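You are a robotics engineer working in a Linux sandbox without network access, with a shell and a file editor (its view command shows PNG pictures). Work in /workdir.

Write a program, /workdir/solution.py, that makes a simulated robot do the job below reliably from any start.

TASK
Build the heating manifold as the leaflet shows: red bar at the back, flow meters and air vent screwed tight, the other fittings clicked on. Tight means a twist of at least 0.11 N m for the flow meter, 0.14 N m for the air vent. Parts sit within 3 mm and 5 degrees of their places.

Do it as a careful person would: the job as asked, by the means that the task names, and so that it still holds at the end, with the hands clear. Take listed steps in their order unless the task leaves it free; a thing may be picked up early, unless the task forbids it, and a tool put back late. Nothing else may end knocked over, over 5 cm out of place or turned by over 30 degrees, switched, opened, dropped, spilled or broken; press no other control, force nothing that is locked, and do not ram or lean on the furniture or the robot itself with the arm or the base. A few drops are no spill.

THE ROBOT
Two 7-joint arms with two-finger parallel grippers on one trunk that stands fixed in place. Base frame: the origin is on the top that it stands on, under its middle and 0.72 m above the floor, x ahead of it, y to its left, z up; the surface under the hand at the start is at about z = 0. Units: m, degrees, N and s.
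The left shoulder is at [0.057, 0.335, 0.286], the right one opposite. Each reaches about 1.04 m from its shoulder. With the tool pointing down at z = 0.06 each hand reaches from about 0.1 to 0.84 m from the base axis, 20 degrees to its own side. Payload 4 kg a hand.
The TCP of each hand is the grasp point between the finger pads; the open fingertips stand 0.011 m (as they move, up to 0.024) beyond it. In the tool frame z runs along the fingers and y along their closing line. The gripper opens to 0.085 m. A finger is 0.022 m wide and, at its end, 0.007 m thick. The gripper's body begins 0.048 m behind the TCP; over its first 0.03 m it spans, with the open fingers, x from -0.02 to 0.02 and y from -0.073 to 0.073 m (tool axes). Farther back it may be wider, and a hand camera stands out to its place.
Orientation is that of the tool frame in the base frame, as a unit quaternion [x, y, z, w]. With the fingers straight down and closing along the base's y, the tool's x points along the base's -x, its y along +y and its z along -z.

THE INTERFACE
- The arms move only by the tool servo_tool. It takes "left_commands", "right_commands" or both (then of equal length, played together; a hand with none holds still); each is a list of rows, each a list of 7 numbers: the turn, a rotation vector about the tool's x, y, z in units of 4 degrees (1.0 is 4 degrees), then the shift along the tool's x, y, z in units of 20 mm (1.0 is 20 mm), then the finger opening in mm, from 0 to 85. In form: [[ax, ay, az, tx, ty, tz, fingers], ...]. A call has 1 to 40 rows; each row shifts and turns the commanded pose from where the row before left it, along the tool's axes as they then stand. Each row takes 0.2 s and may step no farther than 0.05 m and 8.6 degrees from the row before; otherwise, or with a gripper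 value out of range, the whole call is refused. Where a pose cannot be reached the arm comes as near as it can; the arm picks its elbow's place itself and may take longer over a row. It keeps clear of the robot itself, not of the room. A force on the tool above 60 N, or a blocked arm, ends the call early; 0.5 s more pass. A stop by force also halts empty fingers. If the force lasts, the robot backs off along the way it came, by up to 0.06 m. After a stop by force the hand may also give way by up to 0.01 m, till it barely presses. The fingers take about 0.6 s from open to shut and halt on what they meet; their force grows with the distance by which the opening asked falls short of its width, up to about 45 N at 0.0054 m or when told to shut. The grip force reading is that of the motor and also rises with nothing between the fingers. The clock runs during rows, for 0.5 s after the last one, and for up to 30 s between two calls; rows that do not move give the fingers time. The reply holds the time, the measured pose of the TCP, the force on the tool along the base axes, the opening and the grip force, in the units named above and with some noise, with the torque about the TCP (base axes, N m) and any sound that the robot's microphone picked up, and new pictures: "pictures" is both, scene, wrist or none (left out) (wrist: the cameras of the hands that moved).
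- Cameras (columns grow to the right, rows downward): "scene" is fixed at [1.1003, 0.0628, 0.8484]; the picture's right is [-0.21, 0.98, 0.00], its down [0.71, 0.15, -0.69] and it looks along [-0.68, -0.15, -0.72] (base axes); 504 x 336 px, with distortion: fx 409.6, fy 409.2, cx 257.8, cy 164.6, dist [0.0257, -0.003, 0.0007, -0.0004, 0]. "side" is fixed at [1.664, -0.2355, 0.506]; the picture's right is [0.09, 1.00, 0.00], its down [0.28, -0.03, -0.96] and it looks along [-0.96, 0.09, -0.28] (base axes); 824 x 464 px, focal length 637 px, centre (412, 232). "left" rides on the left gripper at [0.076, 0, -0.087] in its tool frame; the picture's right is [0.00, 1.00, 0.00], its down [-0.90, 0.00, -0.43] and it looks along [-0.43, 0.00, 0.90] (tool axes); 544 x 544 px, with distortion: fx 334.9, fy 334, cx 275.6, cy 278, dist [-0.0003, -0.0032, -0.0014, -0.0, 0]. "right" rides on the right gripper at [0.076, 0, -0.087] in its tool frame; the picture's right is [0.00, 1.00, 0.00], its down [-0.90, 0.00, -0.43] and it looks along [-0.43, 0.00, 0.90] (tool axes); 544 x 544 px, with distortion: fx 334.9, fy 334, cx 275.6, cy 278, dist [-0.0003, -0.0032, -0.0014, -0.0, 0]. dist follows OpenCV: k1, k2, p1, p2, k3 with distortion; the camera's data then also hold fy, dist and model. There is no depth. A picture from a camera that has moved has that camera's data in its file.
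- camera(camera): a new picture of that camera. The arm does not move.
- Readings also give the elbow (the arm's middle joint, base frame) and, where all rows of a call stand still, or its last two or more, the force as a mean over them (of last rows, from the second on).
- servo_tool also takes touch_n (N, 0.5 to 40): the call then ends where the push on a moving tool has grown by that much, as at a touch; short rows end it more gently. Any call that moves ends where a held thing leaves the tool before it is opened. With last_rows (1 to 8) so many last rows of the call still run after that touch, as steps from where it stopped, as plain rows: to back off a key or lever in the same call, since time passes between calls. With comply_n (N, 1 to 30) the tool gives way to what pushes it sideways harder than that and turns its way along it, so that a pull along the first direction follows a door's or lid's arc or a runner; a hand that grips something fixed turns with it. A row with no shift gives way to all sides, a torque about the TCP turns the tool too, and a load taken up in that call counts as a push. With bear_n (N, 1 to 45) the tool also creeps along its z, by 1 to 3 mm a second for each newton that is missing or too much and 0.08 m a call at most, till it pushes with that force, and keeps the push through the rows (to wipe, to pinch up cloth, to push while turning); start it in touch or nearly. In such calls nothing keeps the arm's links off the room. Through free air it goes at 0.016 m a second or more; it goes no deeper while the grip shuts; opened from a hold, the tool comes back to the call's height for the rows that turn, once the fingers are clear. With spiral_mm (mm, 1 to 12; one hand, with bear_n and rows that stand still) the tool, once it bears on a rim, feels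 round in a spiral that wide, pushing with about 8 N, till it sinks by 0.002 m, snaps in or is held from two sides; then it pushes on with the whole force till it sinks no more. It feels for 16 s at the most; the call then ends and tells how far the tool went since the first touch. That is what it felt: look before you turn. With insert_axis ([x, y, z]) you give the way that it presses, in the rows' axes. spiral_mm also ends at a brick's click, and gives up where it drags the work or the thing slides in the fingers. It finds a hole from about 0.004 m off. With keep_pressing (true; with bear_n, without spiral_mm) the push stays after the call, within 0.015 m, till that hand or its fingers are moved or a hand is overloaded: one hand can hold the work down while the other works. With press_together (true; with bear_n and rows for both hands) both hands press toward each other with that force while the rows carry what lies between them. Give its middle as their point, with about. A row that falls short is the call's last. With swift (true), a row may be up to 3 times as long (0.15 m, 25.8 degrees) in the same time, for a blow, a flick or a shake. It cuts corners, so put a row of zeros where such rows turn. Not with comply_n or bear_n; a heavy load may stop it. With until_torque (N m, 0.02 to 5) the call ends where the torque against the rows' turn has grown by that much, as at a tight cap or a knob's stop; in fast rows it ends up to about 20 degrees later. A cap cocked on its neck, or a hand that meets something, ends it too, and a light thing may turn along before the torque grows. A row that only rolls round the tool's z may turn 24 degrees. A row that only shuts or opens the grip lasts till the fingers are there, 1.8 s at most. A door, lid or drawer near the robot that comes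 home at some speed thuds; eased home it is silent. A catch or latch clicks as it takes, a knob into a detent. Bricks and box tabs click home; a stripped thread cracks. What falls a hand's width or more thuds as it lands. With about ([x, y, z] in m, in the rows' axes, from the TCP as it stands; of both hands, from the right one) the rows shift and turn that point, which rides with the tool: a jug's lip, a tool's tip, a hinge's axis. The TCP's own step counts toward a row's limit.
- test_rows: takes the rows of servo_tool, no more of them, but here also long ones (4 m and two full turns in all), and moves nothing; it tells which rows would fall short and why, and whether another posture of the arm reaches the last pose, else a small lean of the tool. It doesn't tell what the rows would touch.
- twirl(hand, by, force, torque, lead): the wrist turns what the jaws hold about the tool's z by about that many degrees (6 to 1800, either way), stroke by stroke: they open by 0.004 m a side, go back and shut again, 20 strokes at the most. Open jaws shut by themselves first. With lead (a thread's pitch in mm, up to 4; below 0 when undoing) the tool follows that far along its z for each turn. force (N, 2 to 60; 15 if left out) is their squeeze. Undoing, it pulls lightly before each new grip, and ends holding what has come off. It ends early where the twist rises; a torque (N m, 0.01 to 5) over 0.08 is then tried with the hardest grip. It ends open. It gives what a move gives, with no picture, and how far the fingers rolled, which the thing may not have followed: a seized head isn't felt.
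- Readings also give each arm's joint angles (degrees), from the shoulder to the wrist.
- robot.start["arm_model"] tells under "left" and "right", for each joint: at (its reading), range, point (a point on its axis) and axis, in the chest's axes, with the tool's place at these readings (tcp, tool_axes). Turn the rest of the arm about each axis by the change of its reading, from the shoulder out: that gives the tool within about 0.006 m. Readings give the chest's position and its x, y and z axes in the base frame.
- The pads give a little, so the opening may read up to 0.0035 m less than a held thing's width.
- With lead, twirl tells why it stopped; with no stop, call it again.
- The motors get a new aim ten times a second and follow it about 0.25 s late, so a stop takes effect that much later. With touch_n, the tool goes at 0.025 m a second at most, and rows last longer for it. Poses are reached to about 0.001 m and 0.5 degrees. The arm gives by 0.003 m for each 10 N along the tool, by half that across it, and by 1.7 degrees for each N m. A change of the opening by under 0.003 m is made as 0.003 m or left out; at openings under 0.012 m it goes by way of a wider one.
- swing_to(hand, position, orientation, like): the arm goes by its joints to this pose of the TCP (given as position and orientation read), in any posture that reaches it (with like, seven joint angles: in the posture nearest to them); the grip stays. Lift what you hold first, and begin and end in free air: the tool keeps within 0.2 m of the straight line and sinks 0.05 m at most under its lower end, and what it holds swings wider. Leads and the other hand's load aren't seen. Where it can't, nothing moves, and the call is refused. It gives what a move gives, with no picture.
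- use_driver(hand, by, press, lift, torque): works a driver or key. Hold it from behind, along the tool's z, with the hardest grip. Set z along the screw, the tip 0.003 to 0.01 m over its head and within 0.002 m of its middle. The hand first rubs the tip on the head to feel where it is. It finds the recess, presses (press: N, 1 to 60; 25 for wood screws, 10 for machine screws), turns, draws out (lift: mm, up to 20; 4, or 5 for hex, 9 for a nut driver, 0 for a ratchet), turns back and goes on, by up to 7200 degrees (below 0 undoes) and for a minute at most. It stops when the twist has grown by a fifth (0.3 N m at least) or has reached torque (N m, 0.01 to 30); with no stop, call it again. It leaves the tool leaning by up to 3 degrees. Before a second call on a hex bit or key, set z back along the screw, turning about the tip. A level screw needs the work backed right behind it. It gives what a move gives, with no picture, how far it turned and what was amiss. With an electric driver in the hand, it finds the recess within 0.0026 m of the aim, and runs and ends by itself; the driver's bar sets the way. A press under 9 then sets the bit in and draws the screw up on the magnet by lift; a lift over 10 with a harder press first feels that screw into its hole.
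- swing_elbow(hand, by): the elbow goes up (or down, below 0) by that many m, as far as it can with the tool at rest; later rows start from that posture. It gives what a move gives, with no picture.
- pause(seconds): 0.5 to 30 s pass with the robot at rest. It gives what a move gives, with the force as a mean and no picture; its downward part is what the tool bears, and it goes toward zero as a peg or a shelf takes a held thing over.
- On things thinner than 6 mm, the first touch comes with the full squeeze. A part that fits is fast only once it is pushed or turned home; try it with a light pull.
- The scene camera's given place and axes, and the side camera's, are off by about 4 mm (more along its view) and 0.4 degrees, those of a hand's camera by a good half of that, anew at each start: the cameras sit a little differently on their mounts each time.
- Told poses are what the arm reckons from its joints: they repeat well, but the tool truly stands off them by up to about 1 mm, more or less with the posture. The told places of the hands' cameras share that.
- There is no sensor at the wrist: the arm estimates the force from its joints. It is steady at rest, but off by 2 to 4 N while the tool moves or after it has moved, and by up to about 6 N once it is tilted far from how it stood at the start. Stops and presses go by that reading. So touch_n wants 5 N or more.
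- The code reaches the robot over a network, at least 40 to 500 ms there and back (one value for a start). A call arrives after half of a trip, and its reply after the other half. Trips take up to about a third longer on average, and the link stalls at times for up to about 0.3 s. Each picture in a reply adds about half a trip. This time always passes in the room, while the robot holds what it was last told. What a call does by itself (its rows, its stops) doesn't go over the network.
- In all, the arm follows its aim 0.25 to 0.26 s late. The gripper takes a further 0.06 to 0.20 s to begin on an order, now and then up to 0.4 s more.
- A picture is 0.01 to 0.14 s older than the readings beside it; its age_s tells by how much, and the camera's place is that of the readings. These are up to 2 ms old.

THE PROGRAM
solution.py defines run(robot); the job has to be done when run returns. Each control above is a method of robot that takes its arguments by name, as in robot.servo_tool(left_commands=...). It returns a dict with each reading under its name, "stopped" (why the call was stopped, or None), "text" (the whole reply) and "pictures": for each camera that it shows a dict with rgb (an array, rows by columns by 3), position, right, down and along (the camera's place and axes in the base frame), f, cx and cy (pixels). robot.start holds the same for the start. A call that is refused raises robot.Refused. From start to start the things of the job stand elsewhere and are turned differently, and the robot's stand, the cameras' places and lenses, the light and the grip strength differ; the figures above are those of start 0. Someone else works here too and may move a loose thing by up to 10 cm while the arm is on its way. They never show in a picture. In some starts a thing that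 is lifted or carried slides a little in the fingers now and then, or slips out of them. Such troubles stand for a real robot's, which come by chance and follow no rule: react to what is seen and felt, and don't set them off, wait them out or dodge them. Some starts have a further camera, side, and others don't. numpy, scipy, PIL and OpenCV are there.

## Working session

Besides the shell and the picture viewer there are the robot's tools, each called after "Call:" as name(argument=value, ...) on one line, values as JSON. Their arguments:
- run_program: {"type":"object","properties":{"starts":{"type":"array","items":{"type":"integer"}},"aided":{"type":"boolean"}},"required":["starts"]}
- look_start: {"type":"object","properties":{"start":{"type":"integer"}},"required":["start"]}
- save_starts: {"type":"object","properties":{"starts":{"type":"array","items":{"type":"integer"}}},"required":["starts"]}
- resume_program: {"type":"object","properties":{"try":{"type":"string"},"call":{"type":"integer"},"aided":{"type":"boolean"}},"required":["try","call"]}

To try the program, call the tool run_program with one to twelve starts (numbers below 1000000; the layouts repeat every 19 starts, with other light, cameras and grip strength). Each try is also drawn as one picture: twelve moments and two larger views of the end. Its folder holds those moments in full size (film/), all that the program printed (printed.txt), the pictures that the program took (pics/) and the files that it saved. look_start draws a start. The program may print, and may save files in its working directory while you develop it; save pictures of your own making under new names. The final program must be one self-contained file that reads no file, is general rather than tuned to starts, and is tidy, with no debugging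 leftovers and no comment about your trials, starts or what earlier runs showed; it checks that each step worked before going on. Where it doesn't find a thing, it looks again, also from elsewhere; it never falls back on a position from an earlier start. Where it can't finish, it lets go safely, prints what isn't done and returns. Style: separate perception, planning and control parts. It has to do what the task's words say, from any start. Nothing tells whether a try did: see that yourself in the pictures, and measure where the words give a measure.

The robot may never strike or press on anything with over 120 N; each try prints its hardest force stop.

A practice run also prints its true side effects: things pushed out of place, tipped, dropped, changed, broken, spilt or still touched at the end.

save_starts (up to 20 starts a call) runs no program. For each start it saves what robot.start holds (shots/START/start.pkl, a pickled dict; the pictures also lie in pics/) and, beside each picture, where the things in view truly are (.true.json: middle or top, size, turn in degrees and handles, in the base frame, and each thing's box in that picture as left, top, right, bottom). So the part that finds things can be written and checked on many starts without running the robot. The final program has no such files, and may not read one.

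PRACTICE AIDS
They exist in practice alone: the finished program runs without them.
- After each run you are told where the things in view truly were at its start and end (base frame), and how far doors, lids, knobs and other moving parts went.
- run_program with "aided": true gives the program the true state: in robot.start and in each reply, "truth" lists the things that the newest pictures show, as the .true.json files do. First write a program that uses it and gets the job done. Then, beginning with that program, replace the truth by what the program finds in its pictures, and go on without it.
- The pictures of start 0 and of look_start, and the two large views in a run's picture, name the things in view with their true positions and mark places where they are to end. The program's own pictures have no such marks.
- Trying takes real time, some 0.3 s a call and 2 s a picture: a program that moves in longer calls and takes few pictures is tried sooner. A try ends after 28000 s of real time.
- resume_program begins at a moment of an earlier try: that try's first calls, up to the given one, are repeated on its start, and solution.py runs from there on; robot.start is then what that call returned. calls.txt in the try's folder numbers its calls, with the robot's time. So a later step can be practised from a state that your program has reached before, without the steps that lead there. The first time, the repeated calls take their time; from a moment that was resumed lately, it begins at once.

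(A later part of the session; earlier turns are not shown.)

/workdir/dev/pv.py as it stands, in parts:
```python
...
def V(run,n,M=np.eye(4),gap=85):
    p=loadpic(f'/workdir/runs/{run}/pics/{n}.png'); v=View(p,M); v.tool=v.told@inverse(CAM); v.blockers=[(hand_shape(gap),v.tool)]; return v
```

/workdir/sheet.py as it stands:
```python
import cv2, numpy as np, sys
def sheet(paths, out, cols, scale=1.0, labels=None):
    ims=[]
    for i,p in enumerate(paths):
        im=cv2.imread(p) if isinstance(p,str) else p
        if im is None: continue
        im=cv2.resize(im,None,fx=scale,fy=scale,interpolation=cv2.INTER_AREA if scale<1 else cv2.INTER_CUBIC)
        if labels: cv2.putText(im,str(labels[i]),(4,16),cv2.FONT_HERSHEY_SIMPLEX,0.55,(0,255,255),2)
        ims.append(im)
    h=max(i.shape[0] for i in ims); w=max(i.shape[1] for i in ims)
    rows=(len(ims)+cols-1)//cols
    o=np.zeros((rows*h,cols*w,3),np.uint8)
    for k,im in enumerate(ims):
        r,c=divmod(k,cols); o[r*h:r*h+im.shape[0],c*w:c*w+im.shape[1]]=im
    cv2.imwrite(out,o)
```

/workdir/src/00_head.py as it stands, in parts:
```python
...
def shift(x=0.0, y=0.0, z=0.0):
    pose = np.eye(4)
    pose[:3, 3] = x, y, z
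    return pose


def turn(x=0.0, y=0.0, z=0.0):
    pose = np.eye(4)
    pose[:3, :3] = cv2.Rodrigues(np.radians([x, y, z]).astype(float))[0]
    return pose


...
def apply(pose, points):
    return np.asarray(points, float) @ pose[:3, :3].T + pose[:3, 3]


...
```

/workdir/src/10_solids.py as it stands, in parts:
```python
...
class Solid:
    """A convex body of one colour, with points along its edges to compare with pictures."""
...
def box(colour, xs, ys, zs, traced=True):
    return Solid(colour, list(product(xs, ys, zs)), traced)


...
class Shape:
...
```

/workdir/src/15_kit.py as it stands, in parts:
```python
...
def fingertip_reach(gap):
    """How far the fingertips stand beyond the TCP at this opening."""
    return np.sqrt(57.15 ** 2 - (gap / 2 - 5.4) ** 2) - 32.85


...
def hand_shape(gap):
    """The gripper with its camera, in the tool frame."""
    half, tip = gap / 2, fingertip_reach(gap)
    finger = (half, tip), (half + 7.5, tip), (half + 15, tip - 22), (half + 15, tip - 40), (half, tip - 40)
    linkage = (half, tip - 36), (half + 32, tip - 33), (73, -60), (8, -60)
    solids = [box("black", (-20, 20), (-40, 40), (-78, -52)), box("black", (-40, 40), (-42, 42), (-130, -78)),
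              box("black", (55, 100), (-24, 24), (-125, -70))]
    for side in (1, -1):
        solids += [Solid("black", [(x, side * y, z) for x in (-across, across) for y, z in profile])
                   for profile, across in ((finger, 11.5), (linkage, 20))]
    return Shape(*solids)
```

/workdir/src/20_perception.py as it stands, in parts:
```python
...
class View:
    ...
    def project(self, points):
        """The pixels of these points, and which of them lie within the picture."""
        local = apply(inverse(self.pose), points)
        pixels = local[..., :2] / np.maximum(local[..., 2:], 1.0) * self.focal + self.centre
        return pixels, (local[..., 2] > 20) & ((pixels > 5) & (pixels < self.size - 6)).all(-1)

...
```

```bash
cd /workdir && cat runs/018_start2/printed.txt | cut -c1-190 | grep -v "1r pictures" | awk '/== flow bar/{f=1} f||!/^    [lr] /' | sed '/MISHAP/q'
```

```text
  DET plate 0.2s (408.0,-51.4,18.0|134.7|-0.0,0.0)
  CAL [-2.1, -0.21, -3.41] [-0.35, -0.2, -0.12] (-1.6,6.6,18.0|0.5|-0.0,0.0) s0.88
  CAL [-0.48, 3.22, 0.91] [-0.29, 0.03, -0.09] (-2.6,9.0,18.0|0.5|-0.0,0.0) s0.88
  DET flow bar 0.8s (-1.4,-120.0,36.0|0.0|-0.0,-0.0) (-1.6,-119.9,36.0|-180.0|-0.0,-0.0)
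  DET return bar 0.7s (-0.6,-192.0,36.0|0.1|-0.0,-0.0) (-0.6,-192.1,36.0|-179.9|-0.0,-0.0)
  DET bar clamp 0.4s (-418.4,-108.9,18.0|-179.4|-0.0,0.0) (-322.8,-108.0,18.0|0.9|-0.0,0.0) (-370.5,-108.5,18.0|-179.4|0.0,0.0) (-274.7,-108.1,18.0|0.7|-0.0,0.0)
  DET flow meter 0.3s (337.9,49.5,20.0|-0.0|-0.0,-0.0) (276.2,49.0,20.0|-0.0|-0.0,-0.0) (215.0,-19.2,20.0|-0.0|-0.0,0.0) (214.1,49.0,20.0|0.0|-0.0,0.0)
  DET air vent 0.3s (276.7,-18.7,20.0|0.0|0.0,-0.0)
  DET valve actuator 0.3s (-345.5,-26.2,18.0|-0.0|-0.0,0.0) (-270.8,-25.9,18.0|-0.0|-0.0,0.0) (-346.2,48.7,18.0|0.0|-0.0,0.0) (-271.5,49.0,18.0|-0.0|-0.0,0.0)
  DET dial thermometer 0.3s (220.1,-115.7,20.0|0.0|0.0,0.0)
  DET red valve handle 1.0s (-289.0,-187.9,18.0|-1.4|0.0,0.0) (-164.3,48.7,18.0|-14.2|-0.0,-0.0)
  DET blue valve handle 0.9s (-368.7,-188.5,18.0|0.1|0.0,0.0) (-162.7,-33.5,18.0|-16.7|0.0,-0.0)
== flow bar at x = 0 mm on the plate t130.8 real 145
  PLAN right part(-1.4,-120.0,36.0|0.0|-0.0,-0.0) tool(-26.4,-120.0,69.3|-180.0|-0.0,-0.0) place yaw 0 cost 8
    r t137 1r  (290.2,-74.4,260.3|-179.8|0.2,-0.2) F[-1.6 -0.2 -1. ] g85.1 q[ 47  49 -57  58  39  90  42] 
    r t142 23r  (-117.3,50.9,166.5|-179.3|-0.0,-0.0) F[ 0.6 -1.3 -0.6] g85.1 q[-18  42 -66 101  42  66  74] 
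    r t143 2r  (-118.1,49.1,164.2|-179.3|0.1,0.0) F[ 0.1 -0.1 -0.3] g85.1 q[-18  42 -66 101  43  66  74] 
    r t147 10r  (42.1,50.7,160.4|-179.3|0.1,0.0) F[-1.3  0.1 -1.4] g85.1 q[  2  38 -65 108  40  61  52] 
  LOC plate (-2.4,8.7,18.1|0.4|-0.0,0.0) d[ 0.2 -0.3  0.1] s0.86
    r t149 1r  (41.9,50.7,160.2|-179.3|0.1,0.0) F[-1.3 -0.  -1.4] g48.0 q[  2  38 -65 108  40  61  52] 
    r t152 11r  (-27.1,-120.9,117.8|-179.8|0.0,-0.1) F[-1.2  0.3 -1.7] g48.0 q[ 12  57 -55  74  47  72  67] 
  LOC flow bar (-2.0,-119.5,36.0|0.5|-0.0,-0.0) d[-0.6  0.5  0. ] s0.74 err[0.2 0.9 0. ] tilt 0
    r t154 2r  (-27.6,-120.2,117.3|-179.8|0.1,0.0) F[-0.5  0.5 -1.5] g48.0 q[ 12  57 -55  74  47  72  67] 
    r t157 11r touch_n (-27.9,-120.2,69.1|-179.8|0.2,-0.1) F[-1.6 -0.8 -1.2] g48.0 q[ 12  60 -53  76  49  67  65] 
  LOC flow bar (-1.9,-119.3,36.2|0.6|-0.0,-0.0) d[0.1 0.2 0.2] s0.72 err[0.3 1.1 0.2] tilt 0
    r t159 4r  (-27.0,-119.3,69.6|-179.8|0.1,0.0) F[-1.3 -0.6 -1.5] g48.4 q[ 12  60 -53  77  49  67  65] 
    r t161 1r  (-26.9,-120.0,69.5|-179.4|0.1,0.2) F[-2.3 -2.3 -1.5] g31.9 q[ 12  60 -53  77  49  66  65] 
  LOC flow bar (-2.0,-119.0,36.1|0.5|-0.0,-0.0) d[-0.1  0.3  0.1] s0.71 err[0.2 1.4 0.1] tilt 0
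    r t164 6r  (-26.7,-119.8,143.8|-179.4|-0.0,0.1) F[ 0.5  0.2 -9.2] g31.9 q[ 12  55 -57  72  45  75  68] 
    r t166 10r  (-28.1,49.1,143.6|-179.4|-0.0,0.1) F[-1.1 -0.3 -8.2] g31.9 q[ -7  41 -64 108  43  60  60] 
  HELD flow bar (-2.8,50.4,110.0|0.7|-0.4,0.1) d[ 0.3 -0.6  0. ] rot[-0.2  0.3 -0.1] err[1.  1.7 0.8] tilt 1 s0.72
    r t168 2r  (-28.0,48.7,143.6|-179.4|-0.0,0.1) F[-1.1 -0.4 -8.2] g31.9 q[ -7  41 -64 108  43  60  60] 
    r t170 2r  (-28.0,48.7,143.6|-179.4|-0.0,0.1) F[-1.  -0.4 -8.3] g31.9 q[ -7  41 -64 108  43  60  60] 
    r t172 11r touch_n (-27.5,48.5,98.7|-179.4|-0.0,0.1) F[ 0.3 -0.6 -7.3] g31.9 q[ -4  44 -59 111  48  54  56] 
  HELD flow bar (-2.1,50.4,65.1|0.7|-0.4,0.2) d[ 0.4 -0.6  0.1] rot[-0.3  0.3 -0.2] err[ 0.3  1.7 -0.2] tilt 1 s0.72
    r t175 5r  (-27.9,49.5,97.1|-179.4|-0.0,0.1) F[ 0.1 -0.8 -7.5] g31.9 q[ -4  44 -58 111  48  53  56] 
    r t178 13r touch_n (-28.3,49.5,80.4|-179.6|-0.0,0.1) F[-1.1 -0.3 -6.8] g31.9 q[ -3  46 -56 112  50  51  54] stopped in row 12 (right hand): TOUCH; 
    r t179 1r  (-27.4,49.0,80.3|-179.4|-0.0,0.1) F[-1.8  0.4 -1.4] g44.4 q[ -2  46 -56 112  50  51  54] 
    r t181 5r  (-27.5,49.8,126.7|-179.6|-0.0,0.1) F[-0.4  1.3 -2. ] g44.4 q[ -6  42 -61 109  44  57  59] 
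    r t182 2r  (-27.4,49.8,126.4|-179.4|-0.0,0.1) F[-0.4  1.3 -2. ] g44.4 q[ -6  42 -61 109  44  57  59] 
  LOC flow bar (-3.7,51.0,46.0|0.7|-0.0,0.0) d[-1.   0.3 -0. ] s0.72 err[-0.5  1.6 -0. ] tilt 0
== return bar at x = 0 mm on the plate t182.9 real 214
  PLAN right part(-0.6,-192.0,36.0|0.1|-0.0,-0.0) tool(-25.6,-192.1,69.3|-179.9|-0.0,-0.0) place yaw 0 cost 6
    r t184 1r  (-27.5,49.8,126.4|-179.4|-0.0,0.1) F[-0.4  1.1 -2.2] g85.1 q[ -6  42 -61 109  44  57  59] 
    r t185 2r  (-27.6,49.2,131.6|-179.6|-0.0,0.1) F[ 0.3  1.4 -2.2] g85.1 q[ -6  41 -62 109  43  57  60] 
    r t188 8r  (-117.7,-34.8,159.1|-179.4|-0.0,-0.0) F[-0.8  0.5 -0.6] g85.1 q[ -6  49 -60  86  44  71  75] 
    r t191 10r  (42.7,-34.1,159.5|-179.4|0.1,0.0) F[-2.   0.4 -1.8] g85.1 q[ 11  45 -59  92  41  67  56] 
  LOC plate (-2.7,8.7,17.6|0.4|-0.0,0.0) d[-0.2  0.  -0.4] s0.76
    r t193 1r  (42.5,-34.1,159.3|-179.4|-0.0,0.1) F[-2.1  0.5 -1.7] g48.4 q[ 11  45 -59  92  41  67  56] 
    r t196 10r  (-26.0,-193.0,117.1|-180.0|-0.0,-0.0) F[-1.3  1.3 -0.9] g48.4 q[ 20  64 -52  53  46  80  74] 
  LOC return bar (-2.0,-191.4,36.2|0.6|-0.0,-0.0) d[-1.4  0.6  0.2] s0.59 err[-0.2  1.1  0.2] tilt 0
    r t198 2r  (-27.7,-193.0,117.2|-179.4|-0.0,-0.0) F[-0.9  0.8 -0.9] g48.4 q[ 20  64 -52  53  46  80  75] 
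    r t199 2r  (-26.8,-191.1,117.2|-179.4|-0.0,0.1) F[-2.   0.1 -0.9] g48.4 q[ 20  63 -52  54  46  80  75] 
    r t202 11r touch_n (-27.0,-191.0,69.4|-179.4|-0.0,-0.0) F[-0.1  0.1 -1. ] g48.4 q[ 20  67 -52  57  48  75  73] 
  LOC return bar (-1.3,-191.4,36.6|0.6|-0.0,-0.0) d[0.7 0.  0.6] s0.53 err[0.5 1.1 0.6] tilt 0
    r t204 3r  (-26.2,-191.4,69.5|-179.4|-0.0,-0.0) F[-0.6  0.3 -1.5] g48.4 q[ 20  67 -52  56  48  75  73] 
    r t206 1r  (-26.2,-192.0,69.7|-179.3|0.0,0.3) F[-0.1 -2.7 -1.9] g31.9 q[ 20  67 -52  57  48  75  73] 
  LOC return bar (-2.2,-190.2,36.2|1.0|-0.0,-0.0) d[-0.9  1.2  0.2] s0.43 err[-1.1  1.3  0.2] tilt 0
    r t208 6r  (-25.8,-191.5,143.2|-179.4|-0.0,0.1) F[-1.5  0.2 -8.2] g31.9 q[ 20  62 -53  52  45  83  76] 
    r t211 9r  (-26.0,-33.5,143.5|-180.0|-0.1,0.3) F[-1.1 -1.1 -8. ] g31.9 q[  2  47 -59  92  44  66  62] 
  HELD return bar (-0.2,-32.2,110.8|0.2|-1.0,0.2) d[ 1.7 -0.  -1.1] rot[-0.1  0.8  0.2] err[0.7 2.1 1.3] tilt 1 s0.50
    r t213 2r  (-27.2,-33.9,143.4|-180.0|1.0,0.2) F[-0.7 -0.4 -8.1] g31.9 q[  3  47 -59  92  44  66  62] 
    r t214 2r  (-27.2,-34.0,143.6|-180.0|1.0,0.2) F[-0.8 -0.5 -8.5] g31.9 q[  3  47 -59  92  44  66  62] 
    r t217 11r touch_n (-26.7,-34.1,97.3|-180.0|1.0,0.2) F[-1.4 -0.3 -7.1] g31.9 q[  5  50 -55  95  48  61  59] 
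  HELD return bar (-1.7,-32.7,64.3|0.1|0.1,0.0) d[0.  0.  0.1] rot[0.  0.1 0. ] err[1.1 1.7 0.3] tilt 1 s0.47
    r t219 5r  (-27.2,-35.3,95.7|-180.0|0.7,0.3) F[ 0.4  0.2 -8.1] g31.9 q[  5  51 -55  95  48  60  59] 
    r t222 13r touch_n (-27.8,-35.0,80.1|-179.7|0.5,0.2) F[ 0.4  0.4 -5.5] g31.9 q[  5  52 -54  96  49  59  59] stopped in row 12 (right hand): TOUCH; 
    r t223 1r  (-27.6,-35.2,80.2|-179.7|1.0,0.0) F[ 0.1  0.1 -0.9] g44.4 q[  6  52 -54  96  49  59  59] 
    r t225 5r  (-27.8,-34.9,126.1|-179.7|1.0,0.0) F[-1.3 -1.1 -2.3] g44.4 q[  4  48 -57  93  45  64  62] 
    r t226 2r  (-27.8,-33.0,125.9|-179.7|-0.0,-0.0) F[-0.9  0.3 -0.3] g44.4 q[  3  48 -57  93  44  64  62] 
  LOC return bar (-3.7,-33.7,46.1|0.4|-0.0,0.0) d[-1.4 -0.4  0.1] s0.61 err[-0.3  1.2  0.1] tilt 0
== bar clamp at x = 111 mm on the flow bar t227.0 real 286
  PLAN right part(-322.8,-108.0,18.0|0.9|-0.0,0.0) tool(-317.5,-107.9,46.3|-179.1|19.6,0.3) place yaw 0 cost 85
    r t228 1r  (-27.7,-33.0,126.0|-179.7|-0.0,-0.0) F[-0.8  0.5 -0.4] g64.5 q[  3  48 -57  93  44  64  62] 
    r t232 16r  (-318.0,-105.8,116.9|-179.3|19.7,0.1) F[ 0.2 -1.2 -2.1] g64.5 q[  0  59 -45  65  61  71  85] 
    r t233 2r  (-317.2,-108.2,116.3|-179.3|19.7,0.1) F[-1.1 -0.7 -2.1] g64.5 q[  1  59 -45  65  61  71  85] 
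  LOC bar clamp (-323.2,-107.7,17.8|0.6|-0.0,0.0) d[-0.5  0.3 -0.2] s0.74 err[-0.2  1.9  0. ] tilt 0
    r t235 2r  (-317.3,-108.2,116.7|-179.3|19.3,0.5) F[-1.1 -1.  -2.3] g64.5 q[  0  59 -45  65  61  71  86] 
    r t239 16r touch_n (-317.3,-108.5,46.2|-179.4|19.3,0.3) F[-0.8 -0.  -1.5] g64.5 q[  1  64 -42  68  65  65  81] 
  LOC bar clamp (-323.4,-107.6,17.8|0.7|0.0,0.0) d[-0.2  0.1 -0.2] s0.75 err[-0.4  2.   0. ] tilt 0
    r t242 4r  (-318.3,-107.8,46.6|-179.3|19.3,0.5) F[-0.6 -0.5 -1.7] g64.5 q[  1  64 -42  68  65  65  81] 
    r t243 1r  (-318.0,-107.1,46.4|-179.3|19.3,0.5) F[-1.5 -0.4 -1.8] g48.0 q[  1  64 -42  68  65  65  81] 
  LOC bar clamp (-324.0,-105.8,17.9|0.9|0.0,-0.0) d[-0.7  1.8 -0.1] s0.67 err[-0.3  1.7  0.1] tilt 0
    r t246 7r  (-318.1,-107.1,125.2|-179.3|19.3,0.5) F[-0.5 -0.6 -3. ] g48.0 q[  0  58 -45  64  60  71  86] 
    r t252 23r  (73.5,50.8,133.7|-179.3|19.3,0.5) F[-2.  -1.1 -2.5] g48.0 q[ 29  39 -52 108  51  69  29] 
  HELD bar clamp (66.8,51.7,105.0|0.8|0.7,-0.0) d[-0.4  0.2  0.3] rot[ 0.1 -0.7  0. ] err[-0.1  1.4  0.2] tilt 0 s0.70
  LOC flow bar (-4.0,50.6,46.1|0.6|-0.0,0.0) d[-0.3 -0.4  0.1] s0.66 err[-0.8  1.2  0.1] tilt 0
    r t254 3r  (113.2,50.4,133.7|-179.3|19.3,0.5) F[-2.1  1.1 -2.8] g48.0 q[ 35  41 -51 105  50  71  26] 
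    r t255 2r  (113.1,50.4,133.9|-179.3|19.3,0.5) F[-2.1  1.  -2.8] g48.0 q[ 35  41 -51 105  50  71  26] 
    r t257 6r touch_n (113.1,50.1,112.1|-179.3|19.3,0.5) F[-1.3 -0.6 -0.9] g48.0 q[ 36  43 -50 106  52  69  24] 
  HELD bar clamp (106.9,50.9,83.9|1.1|0.5,0.2) d[-0.   0.4  0.2] rot[-0.2 -0.5 -0.2] err[-0.4  1.1  0.1] tilt 0 s0.67
    r t260 5r  (113.1,51.0,110.4|-179.3|19.3,0.5) F[-1.6 -0.8 -1.7] g48.0 q[ 36  43 -49 106  52  68  24] 
    r t263 13r touch_n (113.8,50.4,92.2|-179.3|19.3,0.5) F[ 0.4 -1.8 -0.9] g48.0 q[ 37  45 -49 107  54  67  21] stopped in row 13 (right hand): TOUCH; 
    r t264 5r  (113.8,50.2,92.1|-179.4|19.4,0.5) F[-0.1 -0.8  2.9] g48.0 q[ 37  45 -49 107  54  67  21] 
    r t266 5r  (113.9,49.8,91.9|-179.4|19.6,0.5) F[-0.4  0.7  9.5] g48.0 q[ 37  45 -49 107  55  67  21] 
    r t268 5r  (114.1,50.0,91.1|-179.4|19.7,0.4) F[-1.2  1.1 12.4] g48.0 q[ 37  45 -48 107  55  67  21] heard: snap
    r t269 4r  (114.1,50.0,91.1|-179.4|19.6,0.3) F[-0.6  0.9  7.8] g48.0 q[ 37  45 -48 107  54  67  21] 
    r t270 3r  (114.0,49.9,91.2|-179.4|19.6,0.3) F[-0.1  0.1  3.3] g48.0 q[ 37  45 -48 107  54  67  21] 
    r t272 1r  (114.0,50.1,91.1|-179.4|19.6,0.3) F[-0.4 -0.6 -1.5] g60.1 q[ 37  45 -48 107  54  67  21] 
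    r t273 4r  (113.9,50.4,122.9|-179.4|19.2,0.5) F[-0.7 -0.9 -2.8] g60.1 q[ 36  42 -51 106  51  70  25] 
    r t274 2r  (113.1,51.1,122.5|-179.3|19.6,0.2) F[-0.8 -0.9 -2.4] g60.1 q[ 36  42 -50 106  51  70  25] 
  LOC bar clamp (108.2,51.3,62.7|0.9|-0.0,0.0) d[ 1.2 -0.5 -0.3] s0.73 err[-0.6  1.5 -0.1] tilt 0
== bar clamp at x = 111 mm on the return bar t275.2 real 397
  PLAN right part(-418.4,-108.9,18.0|-179.4|-0.0,0.0) tool(-415.4,-108.9,45.8|0.6|11.9,0.1) place yaw 0 cost 64
    r t276 1r  (113.2,51.4,122.5|-179.3|19.7,0.3) F[-0.6 -1.1 -2. ] g64.0 q[ 36  42 -50 106  51  70  24] 
    r t283 29r  (-414.2,-110.3,115.8|0.9|11.8,0.2) F[-0.6  0.8 -1.9] g64.0 q[  7  63  -8  39  17  72 -59] 
    r t284 2r  (-415.3,-109.5,116.5|0.4|11.8,0.2) F[ 0.2  0.2 -2.2] g64.0 q[  7  63  -8  39  17  72 -59] 
  LOC bar clamp (-419.1,-108.2,17.8|-179.5|-0.0,0.0) d[-0.7  0.7 -0.2] s0.90 err[0.1 1.9 0. ] tilt 0
    r t286 2r  (-416.4,-109.1,116.4|0.4|11.8,0.2) F[ 0.8  0.1 -2.1] g64.0 q[  6  63  -8  39  17  72 -59] 
    r t290 16r touch_n (-416.0,-108.5,45.9|0.4|11.9,0.1) F[-0.7 -0.1 -0.5] g64.0 q[  6  67  -8  44  19  64 -61] 
  LOC bar clamp (-419.0,-108.2,17.7|-179.5|-0.0,0.0) d[ 0.1  0.1 -0.3] s0.89 err[ 0.2  2.  -0.1] tilt 0
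    r t292 3r  (-415.6,-107.9,46.4|0.4|11.8,0.2) F[-0.6 -0.3 -0.6] g64.0 q[  6  66  -8  44  19  64 -61] 
    r t294 1r  (-415.7,-108.0,46.4|0.4|11.8,0.2) F[-0.7 -0.3 -0.7] g48.0 q[  6  66  -8  44  19  64 -61] 
  LOC bar clamp (-419.2,-107.0,17.9|-179.4|-0.0,0.0) d[-0.2  1.2 -0.1] s0.83 err[-0.   1.8  0.1] tilt 1
    r t297 7r  (-415.6,-107.9,124.9|0.4|11.8,0.2) F[-0.6 -0.1 -2.1] g48.0 q[  6  62  -8  39  18  73 -59] 
    r t303 27r  (65.3,-33.8,132.0|-179.9|-11.6,-0.0) F[-1.6 -0.4 -1.6] g48.0 q[  4  52 -65  94  40  61  59] 
    r t304 2r  (63.6,-32.8,132.7|-180.0|-11.6,-0.0) F[-0.6 -0.4 -1.3] g48.0 q[  4  52 -65  94  40  61  59] 
  HELD bar clamp (66.7,-32.2,101.4|-0.4|-0.2,0.0) d[-0.9 -1.7  2.6] rot[-0.1  0.4  0.7] err[-1.   1.  -2.4] tilt 1 s0.59
  LOC return bar (-3.7,-34.4,45.9|0.5|-0.0,0.0) d[ 0.  -0.7 -0.1] s0.70 err[-0.3  0.4 -0.1] tilt 0
    r t306 4r  (103.6,-34.8,135.1|-179.0|-11.7,-0.3) F[-1.9  0.1 -0.9] g48.0 q[  9  51 -64  94  39  61  55] 
    r t308 2r  (103.7,-34.8,135.0|-179.1|-11.7,-0.3) F[-2.2  0.1 -0.8] g48.0 q[  9  51 -64  93  39  61  55] 
    r t309 6r touch_n (104.0,-34.7,113.7|-179.0|-11.7,-0.3) F[-0.4 -0.2  0.6] g48.0 q[ 10  53 -62  95  41  58  55] 
  HELD bar clamp (108.2,-33.4,85.0|1.0|0.3,0.0) d[ 1.6 -0.4 -2.3] rot[ 0.1 -0.6 -0.6] err[-0.4  0.9  0.2] tilt 1 s0.76
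    r t311 2r  (102.8,-35.0,113.3|-179.9|-12.0,0.1) F[-0.6  0.4 -1. ] g48.0 q[  9  53 -62  95  40  57  54] 
    r t312 2r touch_n (103.0,-35.0,111.2|-179.9|-12.0,0.0) F[-0.5 -0.2 -0.6] g48.0 q[  9  53 -62  95  41  57  54] 
  HELD bar clamp (107.2,-33.8,82.7|0.1|-0.3,0.2) d[-0.1 -0.3 -0.2] rot[0.  0.3 0.1] err[ 0.6  1.3 -0.1] tilt 0 s0.75
    r t315 5r  (102.8,-35.0,108.7|-179.9|-12.0,0.0) F[-0.6 -0.2 -0.6] g48.0 q[  9  53 -62  96  41  57  54] 
    r t318 13r touch_n (104.0,-34.2,92.1|-179.9|-12.0,0.0) F[-0.6  0.3  0.8] g48.0 q[ 10  55 -61  96  43  55  53] stopped in row 12 (right hand): TOUCH; 
    r t320 5r  (103.9,-34.4,92.0|-179.8|-12.2,0.1) F[1.1 1.6 4.1] g48.0 q[  9  55 -62  96  43  55  53] 
    r t322 5r  (104.0,-34.7,91.9|-179.8|-12.2,0.2) F[ 0.4  3.5 10.2] g48.0 q[  9  55 -62  96  43  55  53] 
    r t323 5r  (104.2,-35.0,91.9|-179.8|-12.2,0.2) F[-0.   4.8 14.4] g48.0 q[  9  55 -62  96  43  55  53] 
    r t325 5r  (104.2,-34.3,91.0|-179.7|-12.3,-0.1) F[-0.3  6.6 19.1] g48.0 q[ 10  55 -61  96  43  55  53] heard: snap
    r t326 4r  (104.2,-34.3,91.0|-179.7|-12.2,-0.1) F[0.5 3.4 9. ] g48.0 q[ 10  55 -61  96  43  55  53] 
    r t328 3r  (104.2,-34.3,91.0|-179.7|-12.3,-0.1) F[1.1 2.  4.8] g48.0 q[ 10  55 -61  96  43  55  53] 
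    r t329 1r  (104.2,-34.4,90.9|-179.7|-12.3,-0.1) F[-1.1 -0.1  0.1] g60.1 q[ 10  55 -61  96  43  55  53] 
    r t330 4r  (102.4,-34.8,122.1|-179.7|-12.3,-0.1) F[-1.  -0.9 -2.5] g60.1 q[  8  53 -64  95  40  59  55] 
    r t332 2r  (103.7,-34.4,121.8|-179.6|-12.3,-0.1) F[-1.3 -0.9 -2. ] g60.1 q[  9  53 -64  95  40  59  54] 
  LOC bar clamp (108.5,-33.1,62.5|0.4|-0.0,0.0) d[ 1.2  0.4 -0.5] s0.77 err[-0.1  1.2 -0.3] tilt 0
== bar clamp at x = -111 mm on the flow bar t332.3 real 499
!! MISHAP no bar clamp can be reached t332
```

```bash
cd /workdir && python - <<'E'
def sub(p,a,b,n=1):
    s=open(p).read(); assert a in s,(p,a); open(p,'w').write(s.replace(a,b))
s=open('src/15_kit.py').read()
i=s.index('    half, tip = gap / 2')
s=s[:i]+'''    half, tip = gap / 2, fingertip_reach(gap)
    finger = (half, tip), (half + 7.5, tip), (half + 14, tip - 28), (half + 14, tip - 40), (half, tip - 40)
    inner_link = (half + 1, tip - 39), (half + 14, tip - 39), (half + 14, tip - 50), (20, -78), (6, -78)
    outer_link = (half + 10, tip - 38), (half + 31, tip - 45), (half + 32, tip - 55), (69, -78), (20, -78)
    solids = [box("black", (-30, 30), (-40, 40), (-78, -62)), box("black", (-40, 40), (-68, 68), (-130, -78)),
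              box("black", (55, 100), (-24, 24), (-125, -70))]
    for side in (1, -1):
        solids += [Solid("black", [(x, side * y, z) for x in (-across, across) for y, z in profile])
                   for profile, across in ((finger, 11.5), (inner_link, 20), (outer_link, 14))]
    return Shape(*solids)


'''
open('src/15_kit.py','w').write(s)
E
cat > dev/d3.py <<'E'
exec(open('/workdir/dev/pv.py').read())
ML=shift(0.75,-1.51,2.16)@turn(0.12,-0.04,-0.01)
ims=[]
for n,g in (('039_left',85),('147_left',50),('151_left',32)):
    f=sorted(glob.glob('/workdir/runs/017_start4/pics/*_left.png'))
    if not os.path.exists(f'/workdir/runs/017_start4/pics/{n}.png'): n=os.path.basename(f[3])[:-4]
    v=V('017_start4',n,ML,g)
    im=cv2.resize((255*(v.rgb.clip(0,255)[:,:,::-1]/255)**0.5).astype(np.uint8),None,fx=1.2,fy=1.2)
    for s in hand_shape(g).solids[3:]+hand_shape(g).solids[:1]:
        px=v.project(apply(v.tool,s.corners))[0]*1.2
        cv2.polylines(im,[cv2.convexHull(px.astype(np.int32))],True,(0,255,0),1)
    ims.append(im[300:])
sheet(ims,'v/a.png',2)
E
python dev/d3.py
```

```text
(no output)
```

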